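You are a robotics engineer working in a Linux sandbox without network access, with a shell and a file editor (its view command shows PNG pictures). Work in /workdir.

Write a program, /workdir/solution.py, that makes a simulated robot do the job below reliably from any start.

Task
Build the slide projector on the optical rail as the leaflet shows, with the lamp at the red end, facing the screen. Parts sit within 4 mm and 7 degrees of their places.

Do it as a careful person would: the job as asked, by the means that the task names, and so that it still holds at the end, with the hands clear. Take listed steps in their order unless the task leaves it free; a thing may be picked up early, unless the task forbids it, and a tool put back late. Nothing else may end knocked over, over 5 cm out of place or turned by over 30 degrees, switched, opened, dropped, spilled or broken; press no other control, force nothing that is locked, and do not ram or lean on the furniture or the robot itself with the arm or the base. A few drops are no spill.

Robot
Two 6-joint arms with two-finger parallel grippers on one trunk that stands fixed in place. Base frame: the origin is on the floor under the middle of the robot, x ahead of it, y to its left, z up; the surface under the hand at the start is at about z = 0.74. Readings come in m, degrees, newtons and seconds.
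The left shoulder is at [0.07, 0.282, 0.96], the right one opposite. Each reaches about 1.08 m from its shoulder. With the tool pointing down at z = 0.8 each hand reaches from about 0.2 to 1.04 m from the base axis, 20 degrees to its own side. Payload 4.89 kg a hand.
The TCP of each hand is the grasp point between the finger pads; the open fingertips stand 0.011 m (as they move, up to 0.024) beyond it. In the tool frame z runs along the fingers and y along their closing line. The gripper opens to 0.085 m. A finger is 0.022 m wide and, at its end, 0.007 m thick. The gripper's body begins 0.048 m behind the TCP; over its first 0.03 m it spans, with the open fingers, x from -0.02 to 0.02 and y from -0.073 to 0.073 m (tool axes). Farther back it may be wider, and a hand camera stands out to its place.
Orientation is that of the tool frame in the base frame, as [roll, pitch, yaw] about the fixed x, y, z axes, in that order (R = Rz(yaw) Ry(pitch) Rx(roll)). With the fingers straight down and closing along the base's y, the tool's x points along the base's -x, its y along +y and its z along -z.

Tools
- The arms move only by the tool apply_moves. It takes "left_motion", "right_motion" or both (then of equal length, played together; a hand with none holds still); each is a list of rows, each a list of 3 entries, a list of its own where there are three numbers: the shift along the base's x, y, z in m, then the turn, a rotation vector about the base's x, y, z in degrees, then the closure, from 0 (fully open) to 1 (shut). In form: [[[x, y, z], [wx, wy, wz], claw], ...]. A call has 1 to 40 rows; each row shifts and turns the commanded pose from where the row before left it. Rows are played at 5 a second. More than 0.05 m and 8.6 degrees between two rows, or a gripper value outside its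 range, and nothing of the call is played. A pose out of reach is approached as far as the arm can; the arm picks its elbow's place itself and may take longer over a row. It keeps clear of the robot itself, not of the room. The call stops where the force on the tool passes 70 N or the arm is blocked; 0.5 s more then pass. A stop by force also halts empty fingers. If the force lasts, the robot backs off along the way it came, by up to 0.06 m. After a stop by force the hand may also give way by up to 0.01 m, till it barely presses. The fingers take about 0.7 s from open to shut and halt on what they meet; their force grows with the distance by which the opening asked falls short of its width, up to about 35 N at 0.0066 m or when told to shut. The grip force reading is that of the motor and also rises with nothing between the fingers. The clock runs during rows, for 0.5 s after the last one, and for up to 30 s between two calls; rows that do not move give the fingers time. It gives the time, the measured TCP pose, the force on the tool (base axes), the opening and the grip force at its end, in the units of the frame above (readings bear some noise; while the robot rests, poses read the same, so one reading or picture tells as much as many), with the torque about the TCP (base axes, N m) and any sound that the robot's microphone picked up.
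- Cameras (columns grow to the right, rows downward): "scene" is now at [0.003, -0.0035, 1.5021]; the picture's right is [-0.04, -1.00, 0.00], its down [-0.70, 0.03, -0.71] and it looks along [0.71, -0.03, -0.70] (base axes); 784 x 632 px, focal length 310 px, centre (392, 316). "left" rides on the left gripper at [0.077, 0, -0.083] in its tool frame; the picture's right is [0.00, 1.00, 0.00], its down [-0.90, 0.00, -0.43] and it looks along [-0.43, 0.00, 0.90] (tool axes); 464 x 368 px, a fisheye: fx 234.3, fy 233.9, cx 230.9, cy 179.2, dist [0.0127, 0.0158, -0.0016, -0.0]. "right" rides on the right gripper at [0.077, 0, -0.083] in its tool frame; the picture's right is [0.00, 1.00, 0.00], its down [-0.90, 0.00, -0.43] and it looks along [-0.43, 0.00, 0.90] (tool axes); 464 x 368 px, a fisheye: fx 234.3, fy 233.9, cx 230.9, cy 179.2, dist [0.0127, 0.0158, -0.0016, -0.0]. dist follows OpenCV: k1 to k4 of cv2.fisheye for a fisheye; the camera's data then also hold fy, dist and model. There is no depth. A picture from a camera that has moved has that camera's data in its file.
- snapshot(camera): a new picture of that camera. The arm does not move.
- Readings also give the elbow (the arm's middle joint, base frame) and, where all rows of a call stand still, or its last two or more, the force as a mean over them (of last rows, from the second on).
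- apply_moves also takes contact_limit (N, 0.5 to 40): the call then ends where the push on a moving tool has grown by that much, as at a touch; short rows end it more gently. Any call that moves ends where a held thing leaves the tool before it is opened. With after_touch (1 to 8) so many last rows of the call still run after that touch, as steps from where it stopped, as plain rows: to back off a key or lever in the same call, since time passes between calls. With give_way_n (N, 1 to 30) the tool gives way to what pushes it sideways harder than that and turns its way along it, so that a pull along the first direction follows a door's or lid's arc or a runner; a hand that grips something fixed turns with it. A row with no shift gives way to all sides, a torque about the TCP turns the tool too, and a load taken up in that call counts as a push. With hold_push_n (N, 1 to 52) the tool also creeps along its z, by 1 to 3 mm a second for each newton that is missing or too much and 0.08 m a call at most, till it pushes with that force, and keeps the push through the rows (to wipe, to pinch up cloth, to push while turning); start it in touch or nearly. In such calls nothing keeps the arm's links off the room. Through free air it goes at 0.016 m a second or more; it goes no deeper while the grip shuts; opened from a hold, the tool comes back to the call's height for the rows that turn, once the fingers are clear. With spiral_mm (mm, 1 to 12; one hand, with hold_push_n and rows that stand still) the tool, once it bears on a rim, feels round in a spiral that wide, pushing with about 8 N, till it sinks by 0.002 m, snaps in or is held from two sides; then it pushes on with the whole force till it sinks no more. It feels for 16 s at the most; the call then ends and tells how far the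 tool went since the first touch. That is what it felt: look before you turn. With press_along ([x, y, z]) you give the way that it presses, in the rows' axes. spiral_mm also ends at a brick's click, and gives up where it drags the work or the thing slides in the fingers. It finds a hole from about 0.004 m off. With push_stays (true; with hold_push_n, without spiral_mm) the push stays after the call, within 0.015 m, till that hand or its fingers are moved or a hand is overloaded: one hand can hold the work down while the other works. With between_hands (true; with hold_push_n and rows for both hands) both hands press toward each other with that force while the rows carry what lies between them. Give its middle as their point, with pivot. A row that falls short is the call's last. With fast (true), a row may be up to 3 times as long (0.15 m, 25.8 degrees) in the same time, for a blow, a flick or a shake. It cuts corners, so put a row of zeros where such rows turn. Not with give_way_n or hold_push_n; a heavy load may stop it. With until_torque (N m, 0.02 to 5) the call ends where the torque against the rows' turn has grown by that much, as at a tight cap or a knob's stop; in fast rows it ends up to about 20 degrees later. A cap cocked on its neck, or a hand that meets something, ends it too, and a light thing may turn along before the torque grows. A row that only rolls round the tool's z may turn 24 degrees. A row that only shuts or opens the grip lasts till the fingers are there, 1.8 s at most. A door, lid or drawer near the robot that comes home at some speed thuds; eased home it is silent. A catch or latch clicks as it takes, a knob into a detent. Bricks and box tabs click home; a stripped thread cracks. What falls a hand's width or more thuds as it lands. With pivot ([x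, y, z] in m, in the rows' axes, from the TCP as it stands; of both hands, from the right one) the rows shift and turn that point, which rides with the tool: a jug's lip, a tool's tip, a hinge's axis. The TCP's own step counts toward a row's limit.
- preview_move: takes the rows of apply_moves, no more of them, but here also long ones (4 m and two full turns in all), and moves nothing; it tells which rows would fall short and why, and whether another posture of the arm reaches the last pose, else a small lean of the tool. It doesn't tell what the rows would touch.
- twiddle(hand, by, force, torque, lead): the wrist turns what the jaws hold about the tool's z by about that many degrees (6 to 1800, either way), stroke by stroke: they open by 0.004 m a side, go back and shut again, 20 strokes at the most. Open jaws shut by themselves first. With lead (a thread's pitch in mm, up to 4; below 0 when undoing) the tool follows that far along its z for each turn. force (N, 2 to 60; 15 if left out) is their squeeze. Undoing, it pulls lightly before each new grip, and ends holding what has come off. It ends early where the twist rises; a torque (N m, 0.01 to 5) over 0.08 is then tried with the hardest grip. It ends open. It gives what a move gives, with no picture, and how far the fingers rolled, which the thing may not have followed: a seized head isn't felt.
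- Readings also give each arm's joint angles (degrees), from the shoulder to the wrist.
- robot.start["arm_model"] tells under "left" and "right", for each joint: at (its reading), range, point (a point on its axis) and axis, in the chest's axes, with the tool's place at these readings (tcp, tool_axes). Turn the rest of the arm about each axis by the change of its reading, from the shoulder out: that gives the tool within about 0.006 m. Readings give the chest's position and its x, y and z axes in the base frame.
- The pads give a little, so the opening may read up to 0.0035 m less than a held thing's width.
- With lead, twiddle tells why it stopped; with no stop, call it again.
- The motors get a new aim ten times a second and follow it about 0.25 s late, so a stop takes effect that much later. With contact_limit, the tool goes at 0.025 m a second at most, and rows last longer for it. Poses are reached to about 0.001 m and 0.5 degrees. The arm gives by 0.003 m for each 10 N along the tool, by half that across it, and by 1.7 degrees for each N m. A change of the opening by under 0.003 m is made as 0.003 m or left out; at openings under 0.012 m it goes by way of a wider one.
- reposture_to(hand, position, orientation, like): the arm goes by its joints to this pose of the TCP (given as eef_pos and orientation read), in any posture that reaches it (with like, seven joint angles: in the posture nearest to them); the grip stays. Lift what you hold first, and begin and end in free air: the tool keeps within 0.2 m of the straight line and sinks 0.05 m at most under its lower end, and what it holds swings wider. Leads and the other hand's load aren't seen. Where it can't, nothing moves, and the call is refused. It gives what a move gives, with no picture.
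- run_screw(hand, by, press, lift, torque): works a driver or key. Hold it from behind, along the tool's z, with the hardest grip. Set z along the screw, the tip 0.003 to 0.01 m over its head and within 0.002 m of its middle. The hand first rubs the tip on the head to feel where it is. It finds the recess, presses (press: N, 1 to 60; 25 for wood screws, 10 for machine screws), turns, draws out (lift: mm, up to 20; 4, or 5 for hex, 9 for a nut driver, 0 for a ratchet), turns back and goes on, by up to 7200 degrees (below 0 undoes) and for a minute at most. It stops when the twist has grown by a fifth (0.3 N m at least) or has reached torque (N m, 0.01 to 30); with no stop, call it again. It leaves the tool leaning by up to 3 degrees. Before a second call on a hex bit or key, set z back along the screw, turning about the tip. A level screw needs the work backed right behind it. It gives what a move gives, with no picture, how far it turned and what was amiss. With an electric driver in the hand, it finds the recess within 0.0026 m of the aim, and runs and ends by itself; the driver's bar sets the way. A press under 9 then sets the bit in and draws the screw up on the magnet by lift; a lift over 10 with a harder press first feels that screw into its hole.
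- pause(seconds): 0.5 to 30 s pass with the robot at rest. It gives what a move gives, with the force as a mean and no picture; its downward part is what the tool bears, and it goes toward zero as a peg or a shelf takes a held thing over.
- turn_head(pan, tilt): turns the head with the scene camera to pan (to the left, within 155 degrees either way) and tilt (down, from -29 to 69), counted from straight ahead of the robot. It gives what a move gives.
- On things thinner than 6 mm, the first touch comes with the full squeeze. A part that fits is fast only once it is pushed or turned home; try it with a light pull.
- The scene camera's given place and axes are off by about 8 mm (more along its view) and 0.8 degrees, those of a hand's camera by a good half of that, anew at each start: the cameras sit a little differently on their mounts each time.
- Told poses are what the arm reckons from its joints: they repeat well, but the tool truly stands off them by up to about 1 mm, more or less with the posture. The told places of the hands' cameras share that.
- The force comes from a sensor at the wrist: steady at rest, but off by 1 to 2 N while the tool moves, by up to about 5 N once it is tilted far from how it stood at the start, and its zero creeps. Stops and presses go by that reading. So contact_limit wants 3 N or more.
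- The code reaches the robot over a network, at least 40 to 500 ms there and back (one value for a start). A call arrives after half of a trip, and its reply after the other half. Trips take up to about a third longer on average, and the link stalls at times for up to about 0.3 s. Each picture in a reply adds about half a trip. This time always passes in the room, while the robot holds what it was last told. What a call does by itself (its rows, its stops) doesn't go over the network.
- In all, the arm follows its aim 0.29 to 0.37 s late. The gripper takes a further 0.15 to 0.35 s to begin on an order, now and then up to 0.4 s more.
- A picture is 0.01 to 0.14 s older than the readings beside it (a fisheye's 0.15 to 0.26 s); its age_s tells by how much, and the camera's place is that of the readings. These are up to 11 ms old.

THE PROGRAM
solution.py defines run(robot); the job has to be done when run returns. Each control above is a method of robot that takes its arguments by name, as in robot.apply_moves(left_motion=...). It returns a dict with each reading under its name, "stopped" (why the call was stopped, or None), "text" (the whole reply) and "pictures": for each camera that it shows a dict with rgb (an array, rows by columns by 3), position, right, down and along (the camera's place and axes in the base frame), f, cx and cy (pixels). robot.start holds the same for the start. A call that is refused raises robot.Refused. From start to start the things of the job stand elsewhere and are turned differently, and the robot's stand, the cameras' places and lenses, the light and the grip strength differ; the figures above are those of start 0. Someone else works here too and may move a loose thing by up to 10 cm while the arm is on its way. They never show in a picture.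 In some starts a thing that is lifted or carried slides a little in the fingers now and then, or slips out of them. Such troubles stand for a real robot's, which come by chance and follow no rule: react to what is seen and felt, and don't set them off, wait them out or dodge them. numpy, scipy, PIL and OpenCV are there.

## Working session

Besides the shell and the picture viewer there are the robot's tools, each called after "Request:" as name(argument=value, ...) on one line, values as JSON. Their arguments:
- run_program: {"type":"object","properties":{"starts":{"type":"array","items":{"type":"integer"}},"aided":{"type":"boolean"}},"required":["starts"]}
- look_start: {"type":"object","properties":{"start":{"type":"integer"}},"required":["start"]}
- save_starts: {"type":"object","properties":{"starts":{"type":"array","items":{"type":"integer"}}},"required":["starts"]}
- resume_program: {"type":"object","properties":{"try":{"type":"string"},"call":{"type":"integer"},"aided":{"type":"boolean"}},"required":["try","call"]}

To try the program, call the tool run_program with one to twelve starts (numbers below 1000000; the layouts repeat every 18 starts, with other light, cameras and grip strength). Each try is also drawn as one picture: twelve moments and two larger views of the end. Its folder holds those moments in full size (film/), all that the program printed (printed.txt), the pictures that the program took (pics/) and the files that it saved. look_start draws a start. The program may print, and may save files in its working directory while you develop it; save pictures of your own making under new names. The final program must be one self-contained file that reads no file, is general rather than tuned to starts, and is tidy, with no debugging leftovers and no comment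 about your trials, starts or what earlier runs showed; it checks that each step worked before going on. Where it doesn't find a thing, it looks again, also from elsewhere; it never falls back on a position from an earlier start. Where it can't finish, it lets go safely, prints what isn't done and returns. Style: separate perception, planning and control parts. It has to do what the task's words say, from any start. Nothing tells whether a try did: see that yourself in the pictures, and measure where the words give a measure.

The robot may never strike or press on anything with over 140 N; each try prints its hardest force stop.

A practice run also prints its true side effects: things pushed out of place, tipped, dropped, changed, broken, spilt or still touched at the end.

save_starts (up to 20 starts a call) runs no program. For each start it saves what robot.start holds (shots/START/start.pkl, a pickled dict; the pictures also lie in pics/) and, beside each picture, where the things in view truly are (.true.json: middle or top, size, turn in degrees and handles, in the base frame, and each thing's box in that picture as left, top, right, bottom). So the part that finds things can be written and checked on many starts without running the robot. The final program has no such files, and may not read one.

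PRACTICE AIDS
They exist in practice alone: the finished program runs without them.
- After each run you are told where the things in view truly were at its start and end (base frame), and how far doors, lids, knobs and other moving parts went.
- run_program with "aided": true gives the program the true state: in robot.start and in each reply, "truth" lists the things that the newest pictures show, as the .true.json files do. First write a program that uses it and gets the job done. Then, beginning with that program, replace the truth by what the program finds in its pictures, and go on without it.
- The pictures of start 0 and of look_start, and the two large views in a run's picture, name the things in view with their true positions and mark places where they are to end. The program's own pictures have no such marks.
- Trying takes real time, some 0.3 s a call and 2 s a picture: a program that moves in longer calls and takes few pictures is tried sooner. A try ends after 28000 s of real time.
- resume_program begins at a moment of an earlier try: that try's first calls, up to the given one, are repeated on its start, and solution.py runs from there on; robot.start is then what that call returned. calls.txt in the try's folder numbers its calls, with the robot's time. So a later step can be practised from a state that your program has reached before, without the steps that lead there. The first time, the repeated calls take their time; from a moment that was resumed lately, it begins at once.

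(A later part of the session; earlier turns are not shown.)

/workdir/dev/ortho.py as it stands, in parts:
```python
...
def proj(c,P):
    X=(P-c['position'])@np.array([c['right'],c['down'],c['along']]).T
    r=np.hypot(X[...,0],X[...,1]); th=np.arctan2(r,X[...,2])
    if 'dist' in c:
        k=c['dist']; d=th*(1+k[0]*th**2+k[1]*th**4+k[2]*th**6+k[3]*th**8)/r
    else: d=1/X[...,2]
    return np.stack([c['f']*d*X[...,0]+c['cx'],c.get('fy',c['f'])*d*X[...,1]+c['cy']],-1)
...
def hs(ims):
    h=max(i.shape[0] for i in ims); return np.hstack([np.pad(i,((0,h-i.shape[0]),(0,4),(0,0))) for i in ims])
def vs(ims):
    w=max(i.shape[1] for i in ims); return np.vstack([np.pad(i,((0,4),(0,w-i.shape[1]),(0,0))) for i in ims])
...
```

View /workdir/v/m.png

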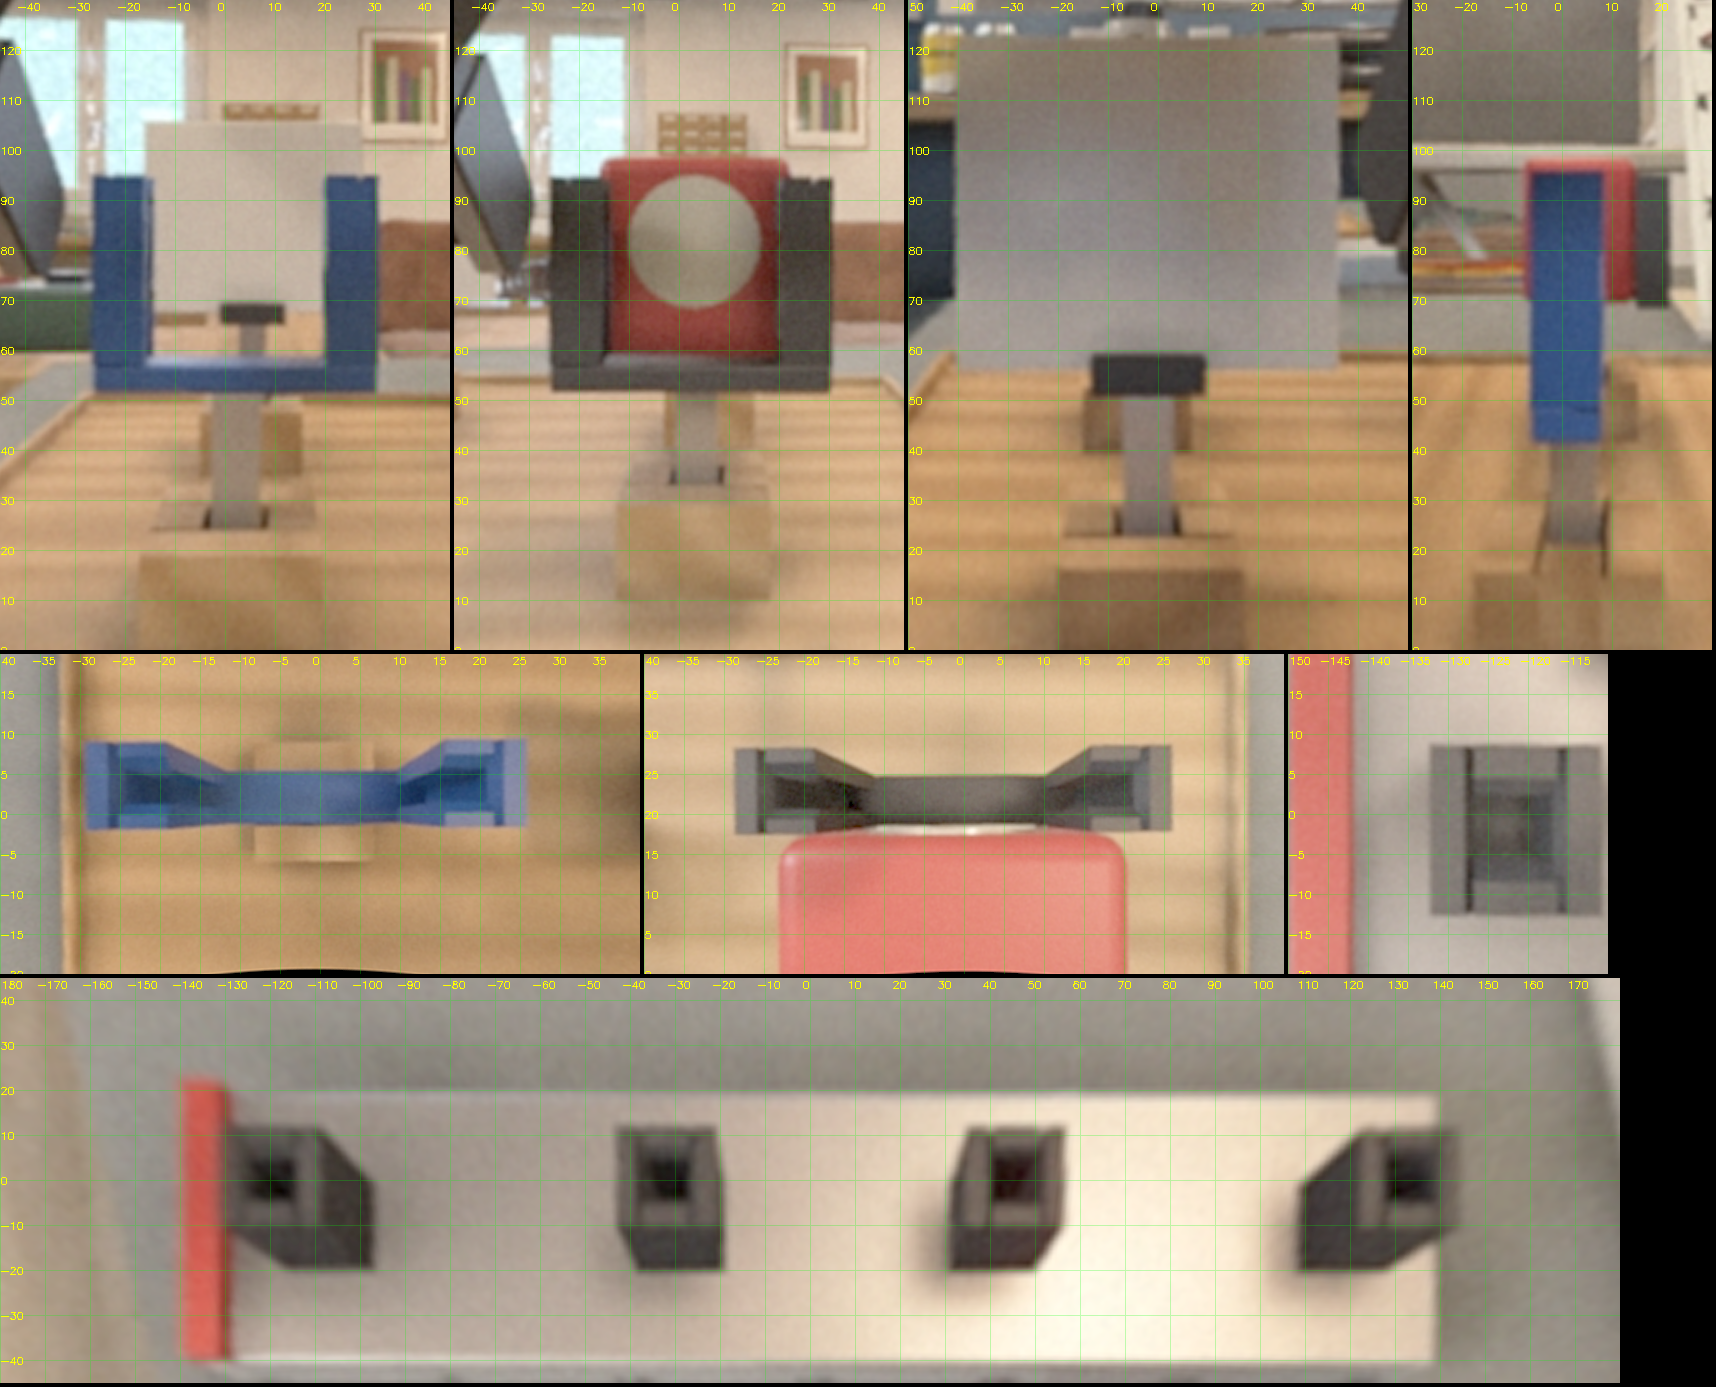

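```bash
cd /workdir; mkdir -p src; cat > src/00_head.py <<'E'
"""Build the slide projector on the optical rail.

Models       box models of the kit and the hands, and the kinematics of the arms
Perception   finds things by colour and outline, and fits their models to the edges in pictures
Planning     chooses grips, hand-overs, viewpoints and free paths
Control      plays paths, grips and pushes, with the force stops of the robot
Job          the steps of the leaflet, each checked before the next

Poses are 4 x 4 matrices; lengths are in metres unless a table says millimetres.
"""
import itertools
from dataclasses import dataclass

import cv2
import numpy as np
from scipy.spatial.transform import Rotation

# ======================================================================================
# Geometry
# ======================================================================================

MM = 0.001
DEG = np.pi / 180
X, Y, Z = np.eye(3)


def turn(axis, degrees):
    """Rotation matrix, or a stack of them for an array of angles."""
    return Rotation.from_rotvec(np.multiply.outer(degrees, axis), degrees=True).as_matrix()


def pose(position=(0, 0, 0), axes=np.eye(3)):
    """Pose, or a stack of poses, from positions and rotation matrices."""
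    position = np.asarray(position, float)
    result = np.zeros(np.broadcast_shapes(position.shape[:-1], axes.shape[:-2]) + (4, 4))
    result[..., :3, :3] = axes
    result[..., :3, 3] = position
    result[..., 3, 3] = 1
    return result


def inverse(frame):
    return np.linalg.inv(frame)


def carry(frame, points):
    """Points (n, 3) of a frame, or of each of a stack of frames, in the parent frame."""
    return points @ np.swapaxes(frame[..., :3, :3], -1, -2) + frame[..., None, :3, 3]


def small_move(step):
    """Pose from a shift and a rotation vector."""
    return pose(step[:3], Rotation.from_rotvec(step[3:]).as_matrix())


def difference(a, b):
    """Shift and rotation vector from pose a to pose b, in a's axes."""
    between = inverse(a) @ b
    return np.r_[between[:3, 3], Rotation.from_matrix(between[:3, :3]).as_rotvec()]


def apart(a, b):
    """Distance and angle (degrees) between two poses."""
    step = difference(a, b)
    return np.linalg.norm(step[:3]), np.linalg.norm(step[3:]) / DEG


def unit(vectors):
    return vectors / np.maximum(np.linalg.norm(vectors, axis=-1, keepdims=True), 1e-12)


def ramp(values, zero, one):
    return np.clip((values - zero) / (one - zero), 0, 1)


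class Solids:
    """Oriented boxes, each with a colour."""

    def __init__(self, frames, halves, colours):
        self.frames, self.halves, self.colours = frames, halves, np.asarray(colours)

    def __add__(self, other):
        return Solids(np.concatenate([self.frames, other.frames]),
                      np.concatenate([self.halves, other.halves]),
                      np.concatenate([self.colours, other.colours]))

    def __getitem__(self, chosen):
        return Solids(self.frames[chosen], self.halves[chosen], self.colours[chosen])

    @staticmethod
    def from_table(rows):
        """Rows of x0, x1, y0, y1, z0, z1 (millimetres) and a colour."""
        ends = np.array([row[:6] for row in rows], float).reshape(-1, 3, 2) * MM
        halves = np.abs(ends[..., 1] - ends[..., 0]) / 2
        return Solids(pose(ends.mean(2)), halves, [row[6] for row in rows])

    def at(self, frame):
        return Solids(frame @ self.frames, self.halves, self.colours)

    def local(self, points, shift=True):
        """Points (n, 3) in the axes of each box: (3, boxes, n)."""
        axes = self.frames[:, :3, :3].transpose(2, 0, 1)
        result = (axes.reshape(-1, 3) @ points.T).reshape(3, len(self.halves), len(points))
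        return result - (axes * self.frames[:, :3, 3]).sum(2)[..., None] if shift else result

    def distances(self, points):
        """Signed distance of each box from each point: (boxes, n)."""
        over = np.abs(self.local(points)) - self.halves.T[..., None]
        return np.sqrt((np.maximum(over, 0) ** 2).sum(0)) + np.minimum(over.max(0), 0)

    def clearance(self, points, enough=0.03):
        """Distance of each point (..., 3) from the nearest box, counted up to enough."""
        flat = points.reshape(-1, 3)
        result = np.full(len(flat), enough, float)
        spans = np.einsum("bij,bj->bi", np.abs(self.frames[:, :3, :3]), self.halves) + enough
        low, high = self.frames[:, :3, 3] - spans, self.frames[:, :3, 3] + spans
        x, y, z = columns = np.ascontiguousarray(flat.T)
        within = (low < columns.max(1, initial=-np.inf)) & (high > columns.min(1, initial=np.inf))
        for box in np.flatnonzero(within.all(1)):
            (x0, y0, z0), (x1, y1, z1) = low[box], high[box]
            near = np.flatnonzero((z < z1) & (z > z0) & (x > x0) & (x < x1) & (y > y0) & (y < y1))
            if len(near):
                result[near] = np.minimum(result[near], self[box:box + 1].distances(flat[near])[0])
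        return result.reshape(points.shape[:-1])

    def cast(self, origin, rays):
        """Range and colour of the first box that each unit ray meets."""
        towards = self.frames[:, :3, 3] - origin
        passing = (towards ** 2).sum(1) - (towards @ rays.T).max(1, initial=0) ** 2
        boxes = self[passing < (self.halves ** 2).sum(1)]
        if not len(boxes.halves) or not len(rays):
            return np.full(len(rays), np.inf), np.full(len(rays), "")
        slowness = 1 / (boxes.local(rays, shift=False) + 1e-12)
        middle = -boxes.local(origin[None]) * slowness
        span = boxes.halves.T[..., None] * np.abs(slowness)
        enter, leave = (middle - span).max(0), (middle + span).min(0)
        enter[(enter > leave) | (enter < 0)] = np.inf
        ranges = enter.min(0)
        return ranges, np.where(np.isfinite(ranges), boxes.colours[enter.argmin(0)], "")

    def surface(self, spacing):
        """Points on the outside of the boxes, edges and corners included."""
        clouds = []
        for frame, half in zip(self.frames, self.halves):
            ticks = [np.linspace(-1, 1, 1 + int(np.ceil(2 * h / spacing))) for h in half]
            grid = np.stack(np.meshgrid(*ticks), -1).reshape(-1, 3)
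            clouds.append(carry(frame, grid[np.abs(grid).max(1) == 1] * half))
        points = np.concatenate(clouds)
        return points[self.distances(points).min(0) > -0.5 * MM]


NOTHING = Solids(np.zeros((0, 4, 4)), np.zeros((0, 3)), np.zeros(0, str))

E
cat > src/10_models.py <<'E'

# ======================================================================================
# Models: the kit, the hands and the arms
# ======================================================================================

TABLE_Z = 0.74
TRAY_Z = TABLE_Z + 0.005
SOCKETS_MM = (-125, -35, 45, 135)


class Shape:
    """A part as boxes. Its origin is at its foot, x is the way of the light and z is up."""

    def __init__(self, rows, rounding=None):
        self.solids = Solids.from_table(rows)
        self.points = self.solids.surface(8 * MM)
        self.low, self.high = self.points.min(0), self.points.max(0)
        self.middle = (self.low + self.high) / 2
        self.edges = self.sample_edges(rounding or {})

    def sample_edges(self, rounding):
        """Points along all edges, with their two face normals, radius and colour."""
        samples = []
        for frame, half, colour in zip(self.solids.frames, self.solids.halves, self.solids.colours):
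            radius = rounding.get(colour, 0) * MM
            for along, first, second in itertools.product(range(3), (-1, 1), (-1, 1)):
                tangent, a, b = np.roll(np.eye(3), -along, 0) * [[1], [first], [second]]
                span = half[along] - radius - 0.8 * MM
                count = max(1, round(2 * span / (2.5 * MM)))
                for offset in ((np.arange(count) + 0.5) / count * 2 - 1) * span:
                    point = frame[:3, 3] + (a + b) * (half - radius) + tangent * offset
                    samples.append((point, a, b, radius, colour))
        return [np.array(column) for column in zip(*samples)]


def slot_frame(x, colour):
    return [(x - 6, x + 6, -30, 30, 50, 56, colour),
            (x - 6, x + 6, -30, -19, 56, 96, colour),
            (x - 6, x + 6, 19, 30, 56, 96, colour)]


RAIL = Shape([(-160, 160, -35, 35, 0, 27, "rail"), (-160, -150, -35, 35, 27, 31, "red")]
             + [(x - 11, x + 11, -11, 11, 27, 52, "black") for x in SOCKETS_MM])
LAMP = Shape([(-20, 20, -22, 22, 58, 102, "red"), (-5, 5, -5, 5, 0, 58, "steel")]
             + slot_frame(26, "black"), rounding={"red": 3})
HOLDER = Shape(slot_frame(0, "blue") + [(-5, 5, -5, 5, 0, 50, "steel")])
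SCREEN = Shape([(-2, 2, -40, 40, 54, 124, "white"), (-6, 6, -12, 12, 50, 58, "black"),
                (-5, 5, -5, 5, 0, 50, "steel")])
FILTER, SLIDE, LENS = (Shape([(-2, 2, -25, 25, 0, 62, colour)]) for colour in ("green", "yellow", "black"))
PADS = Shape([(-11, 11, 42.6, 49, -26.5, 11, "black"), (-11, 11, -49, -42.6, -26.5, 11, "black")])

HANDS = ("left", "right")
FULL_OPENING = 0.085


def tip_reach(opening):
    """How far the fingertips stand beyond the TCP: they swing on links."""
    return np.sqrt(0.05715 ** 2 - (opening / 2 - 0.0049) ** 2) - 0.032


def hand_solids(opening):
    """The hand in its tool frame."""
    y, tip = opening / 2 / MM, tip_reach(opening) / MM
    solids = Solids.from_table([
        (-20, 20, -40, 40, -100, -48, "hand"), (-37, 37, -37, 37, -200, -98, "hand"),
        (-54, -30, -18, 18, -120, -82, "hand"), (37, 70, -16, 16, -126, -104, "hand"),
        (64, 99, -17, 17, -118, -84, "hand")])
    finger = Solids.from_table([(-11, 11, y, y + 6.5, tip - 37.5, tip, "black"),
                                (-5, 5, y + 6.5, y + 12, tip - 37.5, tip - 6, "hand"),
                                (-14, 14, y + 1, y + 20, tip - 52, tip - 37.5, "hand")])
    knuckle = (44 + 22 * np.sqrt(0.1 + y / 47), -66 - 0.5 * y)
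    for start, end, width in (((12.7, -76.6), (y + 7.8, tip - 44.6), 39),
                              (knuckle, (y + 25, tip - 51), 27), (knuckle, (31, -83), 20)):
        start, end = np.r_[0, start] * MM, np.r_[0, end] * MM
        along = unit(end - start)
        frame = pose((start + end) / 2, np.column_stack([X, np.cross(along, X), along]))
        half = [width / 2 * MM, 6.5 * MM, np.linalg.norm(end - start) / 2 + 6 * MM]
        finger += Solids(frame[None], np.array([half]), ["hand"])
    return solids + finger + finger.at(pose(axes=turn(Z, 180)))

E
cat > src/20_vision.py <<'E'

# ======================================================================================
# Perception
# ======================================================================================


def likeness(rgb, colour):
    """How well pixels (..., 3; the table's grey at 0.5) pass for a colour of the kit, 0 to 1."""
    r, g, b = np.moveaxis(rgb, -1, 0) + 0.03
    if colour == "red":
        return ramp(g / r, 0.62, 0.5) * ramp((g - b) / r, 0.2, 0.13)
    if colour == "blue":
        return ramp(r / b, 0.78, 0.62) * ramp(g / b, 0.92, 0.8)
    if colour == "green":
        return ramp(np.maximum(r, b) / g, 0.92, 0.8)
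    if colour == "yellow":
        return ramp((g - b) / r, 0.33, 0.43) * ramp(g / r, 1.05, 0.95)
    if colour == "black":
        top = np.maximum(r, b)
        return ramp(top, 0.45, 0.33) * ramp(np.maximum(top, g) - np.minimum(r, b), 0.17, 0.11)
    return ramp(g, 0.25, 0.4) * ramp(b / r, 0.5, 0.65) * ramp(r / b, 0.7, 0.85)


class View:
    """A picture, with what is known of the camera and the hands at that moment."""

    def __init__(self, camera, picture, mounts, tools, robot_solids):
        self.camera, self.mounts, self.tools, self.robot_solids = camera, mounts, tools, robot_solids
        self.rgb = picture["rgb"].astype(np.float32) / 255
        axes = np.column_stack([picture["right"], picture["down"], picture["along"]])
        self.told = pose(picture["position"], Rotation.from_matrix(axes).as_matrix())
        self.wobble = np.eye(4)
        self.focal = np.array([picture["f"], picture.get("fy", picture["f"])])
        self.centre = np.array([picture["cx"], picture["cy"]])
        self.distortion = picture.get("dist")

    @property
    def pose(self):
        return self.told @ self.mounts[self.camera] @ self.wobble

    def pose_of(self, thing):
        return self.tools[thing.hand] @ thing.pose if thing.hand else thing.pose

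    def project(self, points):
        """Pixels of points (..., 3) of the base frame."""
        frame = self.pose
        local = (points - frame[:3, 3]) @ frame[:3, :3]
        if self.distortion is None:
            scale = 1 / np.maximum(local[..., 2], 1e-6)
        else:
            radius = np.hypot(local[..., 0], local[..., 1]) + 1e-12
            angle = np.arctan2(radius, local[..., 2])
            scale = angle * np.polyval([*self.distortion[::-1], 1], angle ** 2) / radius
        return local[..., :2] * scale[..., None] * self.focal + self.centre

    def shows(self, pixels, border=5):
        size = np.array(self.rgb.shape[1::-1])
        inside = ((pixels > border) & (pixels < size - border)).all(-1)
        if self.distortion is not None:
            inside &= np.linalg.norm(pixels - self.centre, axis=-1) < 1.08 * self.focal[0] - border
        return inside

    def read(self, pixels, image=None):
        """Interpolated values at pixels (rows, columns, 2)."""
        image = self.rgb if image is None else image
        pieces = np.array_split(pixels.astype(np.float32), 1 + len(pixels) // 30000)
        return np.concatenate([cv2.remap(image, piece, None, cv2.INTER_LINEAR) for piece in pieces])


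@dataclass
class Outline:
    """Samples of a thing's visible outline in one view."""
    points: np.ndarray      # in the base frame
    outward: np.ndarray     # across the edge and the line of sight
    pixels: np.ndarray
    normals: np.ndarray     # outward, in the picture
    gain: np.ndarray        # pixels along the normal for each metre outward
    colours: np.ndarray

    def __getitem__(self, chosen):
        return Outline(*(column[chosen] for column in vars(self).values()))


def outline_of(shape, frame, view, scene):
    """The edges where the shape stands out against something of another colour."""
    points, first, second, radius, colours = shape.edges
    eye = view.pose[:3, 3]
    sight = points - carry(inverse(frame), eye[None])
    on_rim = ((sight * first).sum(1) * (sight * second).sum(1) < 0) & (colours != "rail")
    first, second = first[on_rim], second[on_rim]
    tangent = np.cross(first, second)
    outward = unit(np.cross(tangent, sight[on_rim]))
    outward *= np.sign((outward * (first + second)).sum(1))[:, None]
    points = carry(frame, points[on_rim] + outward * radius[on_rim, None])
    outward, tangent = outward @ frame[:3, :3].T, tangent @ frame[:3, :3].T

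    pixels, ahead, beside = view.project(np.stack([points, points + tangent * 1e-4, points + outward * 1e-4]))
    normals = unit(ahead - pixels)[:, ::-1] * [1, -1]
    gain = ((beside - pixels) * normals).sum(1) / 1e-4
    outline = Outline(points, outward, pixels, normals * np.sign(gain)[:, None], np.abs(gain), colours[on_rim])
    outline = outline[view.shows(pixels)]

    ranges = np.linalg.norm(outline.points - eye, axis=1)
    pixel = outline.outward / outline.gain[:, None]
    probes = outline.points + np.multiply.outer([-2.0, 0.2, 1.5, 3.5], pixel)
    met_at, met = (a.reshape(4, -1) for a in scene.cast(eye, unit(probes - eye).reshape(-1, 3)))
    unhidden = (met[0] == outline.colours) & (met_at[1] > ranges - 2 * MM)
    behind = np.where(met[2:] == "hand", "black", met[2:])
    stands_out = (behind != outline.colours).all(0) & (met_at[3] > ranges - 15 * MM)
    return outline[unhidden & stands_out]


def find_edges(view, outline, reach):
    """Offset (pixels, outward) and clarity (0 to 1) of the best edge across each outline sample."""
    steps = np.arange(-reach - 2.5, reach + 2.6, 0.5)
    across = outline.pixels[:, None] + outline.normals[:, None] * steps[:, None]
    along = (outline.normals[:, ::-1] * [1, -1])[:, None]
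    profile = sum(view.read(across + side * along) for side in (-1, 0, 1)) / 3
    slope = np.linalg.norm(profile[:, 6:-2] + profile[:, 5:-3] - profile[:, 3:-5] - profile[:, 2:-6], axis=2)
    alike = np.zeros(profile.shape[:2])
    for colour in set(outline.colours):
        alike[outline.colours == colour] = likeness(profile[outline.colours == colour], colour)
    inner, outer = alike[:, 1:-9], alike[:, 9:-1]
    plain = np.isin(outline.colours, ("white", "steel"))[:, None]
    fitting = (0.05 + inner) * (1 - outer * np.where(plain, 0.3, 0.8))
    before, here, after = slope[:, :-2], slope[:, 1:-1], slope[:, 2:]
    offsets = steps[5:-5]
    merit = (here >= before) * (here > after) * np.minimum(here, 0.25 + 0.1 * here) * fitting
    rows, best = np.arange(len(merit)), (merit * np.exp(-0.7 * (offsets / reach) ** 2)).argmax(1)
    before, here, after = before[rows, best], here[rows, best], after[rows, best]
    nudge = np.clip((after - before) / (4 * here - 2 * before - 2 * after + 1e-9), -0.5, 0.5)
    return offsets[best] + 0.5 * nudge, ramp(merit[rows, best], 0.02, 0.1)


def by_motion(outline, frame):
    """Pixels that each outline sample moves outward with a small move of the frame."""
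    lever = np.cross(outline.points - frame[:3, 3], outline.outward)
    return np.hstack([outline.outward @ frame[:3, :3], lever @ frame[:3, :3]]) * outline.gain[:, None]


def trust(shift, degrees, axes=np.eye(3)):
    """Information matrix of a pose known to within these spreads along and about the axes."""
    result = np.zeros((6, 6))
    result[:3, :3] = axes * np.broadcast_to(shift, 3) ** -2.0 @ axes.T
    result[3:, 3:] = axes * (np.broadcast_to(degrees, 3) * DEG) ** -2.0 @ axes.T
    return result


def fit(trusts, views, others=(), reaches=(8, 6, 4, 3, 2, 2), calibrate=False):
    """Adjust the poses of things till their outlines lie on the edges in the views.

    trusts maps each thing to the information in its present pose. Each view may be a little off
    its told pose; with calibrate the cameras' mounts are adjusted too. Other things only hide.
    Returns for each thing and view the number of outline samples expected and found.
    """
    things, mounts = list(trusts), views[0].mounts
    cameras = sorted({view.camera for view in views}) if calibrate else []
    priors = [(thing.pose, trusts[thing]) for thing in things]
    priors += [(np.eye(4), trust(0.5 * MM, 0.08)) for _ in views]
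    priors += [(np.eye(4), trust(10 * MM, 1.0) if c == "scene" else trust(4 * MM, 0.4)) for c in cameras]
    for reach in reaches:
        now = [t.pose for t in things] + [v.wobble for v in views] + [mounts[c] for c in cameras]
        normal, pull = np.zeros((len(now), 6, len(now), 6)), np.zeros((len(now), 6))
        for k, ((mean, information), current) in enumerate(zip(priors, now)):
            normal[k, :, k], pull[k] = information, information @ difference(current, mean)
        rows, offsets, weights = [np.zeros((0, len(now), 6))], [[]], [[]]
        support = {thing: np.zeros((len(views), 2)) for thing in things}
        for v, view in enumerate(views):
            scene = sum((t.shape.solids.at(view.pose_of(t)) for t in {*things, *others}), view.robot_solids)
            for k, thing in enumerate(things):
                outline = outline_of(thing.shape, view.pose_of(thing), view, scene)
                if not len(outline.gain):
                    continue
                offset, clarity = find_edges(view, outline, reach)
                block = np.zeros((len(offset), len(now), 6))
                block[:, k] = by_motion(outline, view.pose_of(thing))
                block[:, len(things) + v] = -by_motion(outline, view.pose)
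                if calibrate:
                    block[:, len(things) + len(views) + cameras.index(view.camera)] = block[:, len(things) + v]
                rows.append(block)
                offsets.append(offset)
                weights.append(clarity * np.where(outline.colours == "steel", 0.4, 1))
                counted = outline.colours != "steel"
                support[thing][v] = counted.sum(), (counted & (clarity > 0.3) & (np.abs(offset) < 1.2)).sum()
        steps = solve_robustly(np.concatenate(rows).reshape(-1, pull.size), np.concatenate(offsets),
                               np.concatenate(weights), normal.reshape(pull.size, -1), pull.ravel(), reach / 3)
        moved = iter(current @ small_move(step) for current, step in zip(now, steps.reshape(-1, 6)))
        for thing in things:
            thing.pose = next(moved)
        for view in views:
            view.wobble = next(moved)
        mounts.update(zip(cameras, moved))
    return support


def solve_robustly(rows, offsets, weights, normal, pull, scale):
    """Least squares with a prior, in which offsets far beyond the scale count little."""
    steps = np.zeros(len(pull))
    for widening in (3, 2, 1.3, 1):
        damped = weights / (1 + ((offsets - rows @ steps) / (scale * widening)) ** 2) ** 2
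        steps = np.linalg.solve(normal + rows.T * damped @ rows, pull + rows.T @ (damped * offsets))
    return steps


@dataclass(eq=False)
class Thing:
    """A part in the room. While a hand holds it, its pose is in that hand's tool frame."""
    name: str
    shape: Shape
    pose: np.ndarray = None
    hand: str = None

E
cat > dev/util.py <<'E'
import sys,glob,pickle,json,time,types,numpy as np,cv2
sys.path.insert(0,'/workdir/dev')
np.set_printoptions(precision=4,suppress=True,linewidth=170)
S=types.ModuleType('S'); sys.modules['S']=S
_src=''.join(open(f).read() for f in sorted(glob.glob('/workdir/src/*.py')))
open('/tmp/S_all.py','w').write(_src)
exec(compile(_src,'/tmp/S_all.py','exec'),S.__dict__)
from S import *
from ortho import hs,vs
def toolpose(r,h): return pose(r[h+'_eef_pos'],Rotation.from_euler('xyz',r[h+'_orientation'],degrees=True).as_matrix())
def overlay(view,things,sc=3,others=(),crop=True,reach=2,size=None):
    scene=sum((t.shape.solids.at(view.pose_of(t)) for t in {*things,*others}),view.robot_solids)
    O=[outline_of(t.shape,view.pose_of(t),view,scene) for t in things]
    O=[o for o in O if len(o.gain)]
    H,W=view.rgb.shape[:2]; lo=np.array([0,0]);hi=np.array([W,H])
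    if crop and O:
        P=np.concatenate([o.pixels for o in O]); lo=np.maximum(P.min(0)-15,0).astype(int); hi=np.minimum(P.max(0)+15,hi).astype(int)
    if size: sc=size/max(hi-lo)
    im=cv2.resize((np.clip(view.rgb[lo[1]:hi[1],lo[0]:hi[0],::-1],0,1)**.8*255).astype(np.uint8),None,fx=sc,fy=sc,interpolation=cv2.INTER_CUBIC)
    for o in O:
        off,cl=find_edges(view,o,reach)
        for p,f,c in zip(o.pixels,off,cl):
            q=((p-lo+.5)*sc-.5)*16
            cv2.circle(im,(int(q[0]),int(q[1])),16,(0,255,0) if c>.3 and abs(f)<.6 else (0,255,255) if c>.3 and abs(f)<1.2 else (255,0,255),-1,cv2.LINE_AA,4)
    return im[::-1,::-1].copy() if view.camera!='scene' else im
E
cat > dev/dims.py <<'E'
from util import *
SH={'optical rail':'RAIL','projector lamp':'LAMP','slot holder':'HOLDER','projection screen':'SCREEN','colour filter':'FILTER','arrow slide':'SLIDE','mounted lens':'LENS'}
def load(run,start):
    L=pickle.load(open(f'runs/{run}/log.pkl','rb'))
    mounts={c:np.eye(4) for c in('left','right','scene')}; V=[]
    for d in L:
        if d['cam']=='scene' or d['tag'] in('g','leaf') or 'out of reach' in d['last']['text']: continue
        r=d['last']; tools={h:toolpose(r,h) for h in HANDS}; h=d['cam']
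        tools[[k for k in HANDS if k!=h][0]]=pose([0,0,-5])
        V.append(View(h,d,mounts,tools,hand_solids(.0852)[np.r_[0:5,6:11,12:17]].at(tools[h])))
    T=[]
    for t in json.load(open(f'shots/{start}/pics/000_scene.true.json'))['things']:
        if t['name'] in SH:
            sh=getattr(S,SH[t['name']]); R=turn(Z,t['yaw'])
            T.append(Thing(t['name'],sh,pose(np.array(t['centre'])-R@sh.middle,R)))
    P=[Thing('pads'+h,PADS,np.eye(4),h) for h in HANDS]
    return V,T,P,mounts
sets=[]
for run,st in(('003_start2',2),('004_start11',11)):
    V,T,P,m=load(run,st); t0=[t.pose for t in T]
    tm=time.time()
    fit({p:trust(.01*MM,.01) for p in P},[V[0],V[-1]],reaches=(20,14,8,5,3,2),calibrate=True)
    print('pads only',{c:difference(np.eye(4),m[c])*1000 for c in HANDS})
    sup=fit({t:trust([2*MM,2*MM,.1*MM],[.1,.1,2]) for t in T},V,P,reaches=(12,8,6,4,3,2,2),calibrate=True)
    print(time.time()-tm,len(V),{c:difference(np.eye(4),m[c])*1000 for c in HANDS})
    for t,p in zip(T,t0): print(t.name,difference(p,t.pose)*1000,sup[t].sum(0))
    print('wobble',np.std([difference(np.eye(4),v.wobble)*1000 for v in V],0))
    sets.append((V,T,P,m))
    # face offsets
    keys={};rows=[];N=len(T)+len(V)+2
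    for vi,v in enumerate(V):
        scene=sum((t.shape.solids.at(v.pose_of(t)) for t in T+P),v.robot_solids)
        for k,t in enumerate(T+P):
            F=v.pose_of(t);o=outline_of(t.shape,F,v,scene)
            if not len(o.gain): continue
            off,cl=find_edges(v,o,4); J=by_motion(o,F);Jc=-by_motion(o,v.pose)
            lp=carry(inverse(F),o.points);lo=o.outward@F[:3,:3];so=t.shape.solids
            for i in range(len(off)):
                if cl[i]<.5: continue
                d=np.abs(so.distances((lp[i]-lo[i]*1e-4)[None])[:,0]+1e-4)+(so.colours!=o.colours[i]);b=d.argmin()
                r=np.zeros(N*6+200)
                if k<len(T): r[k*6:k*6+6]=J[i]
                j=len(T)+vi; r[j*6:j*6+6]=Jc[i]; j=len(T)+len(V)+HANDS.index(v.camera); r[j*6:j*6+6]=Jc[i]
                for a in range(3):
                    if abs(lo[i,a])>1e-6: r[N*6+keys.setdefault((t.name,int(b),a,int(lo[i,a]>0)),len(keys))]=lo[i,a]*o.gain[i]
                r[-1]=1;r[-3:-1]=o.normals[i]
                rows.append((r,off[i]))
    A=np.array([r for r,_ in rows]);y=np.array([o for _,o in rows])
    sig=np.r_[np.tile([2e-3,2e-3,1e-5,1e-3,1e-3,.03],len(T)),np.tile([5e-4]*3+[1e-3]*3,len(V)),[5e-3]*12,[1e-3]*197,.01,.01,1]
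    x=solve_robustly(A,y,np.ones(len(y))*4,np.diag(sig**-2.),np.zeros(len(sig)),.8)
    print('bias',x[-3:],'res',np.median(abs(y-A@x)),'mount',x[N*6-12:N*6]*1000)
    done=set()
    for t in T+P:
        if t.name in done: continue
        done.add(t.name);so=t.shape.solids
        for b in range(len(so.halves)):
            print(t.name,so.colours[b],' '.join('%6.1f'%((so.frames[b,a,3]+(2*s-1)*so.halves[b,a]+x[N*6+keys[(t.name,b,a,s)]])*1000) if (t.name,b,a,s) in keys else '     -' for a in range(3) for s in(0,1)))
V,T,P,m=sets[1]
cv2.imwrite('v/m.png',vs([hs([overlay(V[i],T+P,1.9,crop=False) for i in r]) for r in((1,10),(12,15))]))
E
python3 dev/dims.py
```

```text
pads only {'left': array([ 0.733 ,  2.8586,  2.5021, -1.3847,  1.2675, -0.8831]), 'right': array([-2.4944,  1.6032,  6.0933, -0.0226, -0.4976,  2.0177])}
0.9374866485595703 19 {'left': array([ 0.4262,  1.552 ,  1.3793, -8.6848,  2.6519, -3.9925]), 'right': array([-1.4056,  1.2912,  5.444 , -3.6461, -6.917 ,  5.8822])}
optical rail [ 0.068  -0.2105 -0.1182  0.3145 -1.8652  5.611 ] [1395. 1296.]
projector lamp [-0.1666  0.6301  0.0402  0.3635  0.1685  6.8688] [1356. 1110.]
slot holder [-0.889   0.3402  0.0505  0.629   0.6192  5.6448] [1307. 1058.]
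slot holder [-0.659   0.7323  0.0195  0.3301  0.0866  3.5624] [941. 819.]
projection screen [-1.3312  0.0896 -0.0109 -0.1934 -0.5474  6.4118] [879. 839.]
colour filter [-0.8399  0.585   0.0101 -0.0425  1.5453  2.7252] [449. 369.]
arrow slide [-0.5096  0.3308  0.0271 -0.0412  0.1627 -1.1359] [467. 324.]
mounted lens [ 1.8776  0.376  -0.0324  0.0227  0.3452 61.0918] [522. 222.]
wobble [0.2189 0.2736 0.3521 0.7615 0.6221 0.5477]
bias [-0.0002  0.0009 -0.2789] res 0.13194077087655265 mount [-0.2516  0.1596  0.7301 -0.8437  2.3772  0.285   0.1619 -0.7432  0.9876 -0.472  -1.5566  0.5001]
optical rail rail      -      -      -      -      -      -
optical rail red -160.4 -149.2  -35.0   35.3   25.7   30.6
optical rail black -136.7 -113.8  -11.5   11.5   24.5   51.8
optical rail black  -46.4  -23.6  -11.5   11.4   24.4   52.2
optical rail black   33.6   56.4  -11.5   11.3   24.2   52.1
optical rail black  123.5  146.5  -11.6   11.3   23.8   51.6
projector lamp red  -20.3   19.4  -22.7   22.9   52.4  102.3
projector lamp steel   -1.5    7.0   -5.9    3.6    0.1      -
projector lamp black   19.3   31.2  -29.5   30.0   50.6   55.9
projector lamp black   19.1   31.3  -29.7  -18.7   53.9   96.0
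projector lamp black   19.2   31.4   19.6   30.3   55.1   96.0
slot holder blue   -5.9    5.9  -29.8   29.8   50.3   55.5
slot holder blue   -6.1    6.1  -30.1  -19.1   55.4   95.7
slot holder blue   -6.1    6.1   19.2   30.1   55.6   95.9
slot holder steel   -5.1    5.0   -5.3    5.3   -0.9      -
projection screen white   -2.4    1.3  -40.5   39.9   54.1  124.3
projection screen black   -6.4    5.2  -12.0   11.5   50.2   57.4
projection screen steel   -2.0    4.5   -5.4    6.7   -0.2      -
colour filter green   -2.1    2.2  -25.1   25.1    0.2   60.7
arrow slide yellow   -2.0    2.0  -25.3   25.2    4.5   61.8
mounted lens black    0.2   -0.3  -25.6   25.7      -   62.0
padsleft black  -10.3    9.3   42.5   50.7      -   10.1
padsleft black  -10.4    9.4  -50.5  -42.3      -   10.2
padsright black  -10.7   11.2   42.6   49.3      -   11.3
padsright black   -9.9    9.6  -50.2  -42.1      -   10.8
pads only {'left': array([ 1.8596, -1.2611, -5.1783, -0.1062,  0.3461, -1.6486]), 'right': array([-1.5931,  1.028 , -2.4829, -1.0561, -0.3706, -0.6896])}
0.7669548988342285 19 {'left': array([ 1.8994, -0.9098, -6.6948,  2.9775, -1.0264, -3.2826]), 'right': array([-2.0285,  0.1876, -2.2886, -2.7952, -2.0209, -0.9512])}
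optical rail [ 0.2154 -0.6826 -0.0283 -0.323  -0.714  -0.5072] [1732. 1564.]
projector lamp [-0.489   0.4387  0.0042 -0.0856  0.1997 -5.2698] [1200. 1026.]
slot holder [ 0.1442 -0.6609  0.0037  0.4424  0.6319 -3.7731] [887. 763.]
slot holder [-0.4582  0.4108  0.0075 -0.1177 -0.0357 -1.214 ] [445. 367.]
projection screen [-0.103   0.1152  0.0286 -0.3122 -0.4297 -4.0276] [575. 541.]
colour filter [-1.5219 -0.3426 -0.0108 -0.0006 -0.0807 -6.0928] [63. 52.]
arrow slide [ 0.1207 -0.669  -0.      0.01    0.0034 -0.7723] [32. 23.]
mounted lens [ 2.5947 -0.272   0.0035 -0.0212  0.0959 -9.0902] [121.  61.]
wobble [0.238  0.1996 0.2957 0.39   0.6193 0.6731]
bias [-0.0004 -0.0001 -0.255 ] res 0.13176955667965207 mount [-0.0199  0.232   0.3012  0.6329  0.971  -0.058   0.1326 -0.6605 -0.5058 -4.1084  1.2235  0.4232]
optical rail rail      -      -      -      -      -      -
optical rail red -159.8 -149.8  -34.9   34.7   26.2   30.4
optical rail black -136.4 -113.5  -11.4   11.3   24.9   52.5
optical rail black  -46.4  -23.6  -11.3   11.3   24.6   52.5
optical rail black   33.6   56.3  -11.3   11.4   24.4   52.4
optical rail black  123.4  146.4  -11.3   11.4   24.4   52.0
projector lamp red  -20.2   19.0  -23.6   23.3   53.3  101.9
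projector lamp steel   -2.3    8.4   -5.1    5.4      -      -
projector lamp black   19.4   31.1  -29.7   29.7   50.4   56.3
projector lamp black   19.1   31.1  -30.0  -19.1   55.2   96.1
projector lamp black   19.3   31.3   19.0   30.0      -   96.1
slot holder blue   -5.9    6.0  -29.8   29.8   50.4   55.6
slot holder blue   -6.0    6.0  -30.2  -19.0   55.3   96.0
slot holder blue   -6.0    6.0   19.1   30.0   56.4   96.2
slot holder steel   -5.1    5.2   -5.2    5.2    0.1      -
projection screen white   -2.0    2.0  -40.1   40.1   54.2  124.3
projection screen black   -5.5    5.6  -11.8   11.9   50.1   57.3
projection screen steel   -5.1    5.0   -5.2    5.2    0.0      -
colour filter green   -2.0    1.8  -24.6   24.7      -   61.7
arrow slide yellow   -2.1    2.0  -25.3   25.4   -0.1   62.1
mounted lens black   -2.0    1.8  -24.9   25.0      -   61.8
padsleft black  -10.5    9.1   42.5   50.4      -    9.9
padsleft black  -10.6    9.3  -50.4  -42.4      -    9.7
padsright black   -9.9    9.7   42.1   50.5      -   10.6
padsright black   -9.9    9.9  -50.6  -42.5      -   10.5
```

```bash
cd /workdir; python3 - <<'E'
s=open('src/10_models.py').read()
a=s.index('RAIL = Shape');b=s.index('HOLDER = Shape')
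s=s[:a]+'''RAIL = Shape([(-160, 160, -35, 35, 0, 24, "rail"), (-160, -150, -35, 35, 24, 30, "red")]
             + [(x - 11.4, x + 11.4, -11.4, 11.4, 24, 52, "black") for x in SOCKETS_MM])
LAMP = Shape([(-24, 16, -23, 23, 54, 102, "red"), (-5, 5, -5, 5, 0, 54, "steel")]
             + slot_frame(22, "black"), rounding={"red": 3})
'''+s[b:]
open('src/10_models.py','w').write(s)
E
cat > /tmp/o.py <<'E'
import sys; sys.path.insert(0,'/workdir/dev')
import io,contextlib
with contextlib.redirect_stdout(io.StringIO()):
    from dims import *
V,T,P,m=sets[1]; V0,T0,P0,_=sets[0]
a=overlay(V[4],P[:1],5); 
r1=[a[:,:450],overlay(V0[-1],P0[1:],5)[:,:450],overlay(V0[-5],T0[5:],others=P0,size=900)]
r2=[overlay(V0[i],T0[1:2],others=P0+T0,size=440) for i in (4,6,10,12)]+[overlay(V[11],T[1:2],others=P+T,size=440)]
cv2.imwrite('v/m.png',vs([hs(r1),hs(r2)]))
E
python3 /tmp/o.py
```

```text
(no output)
```

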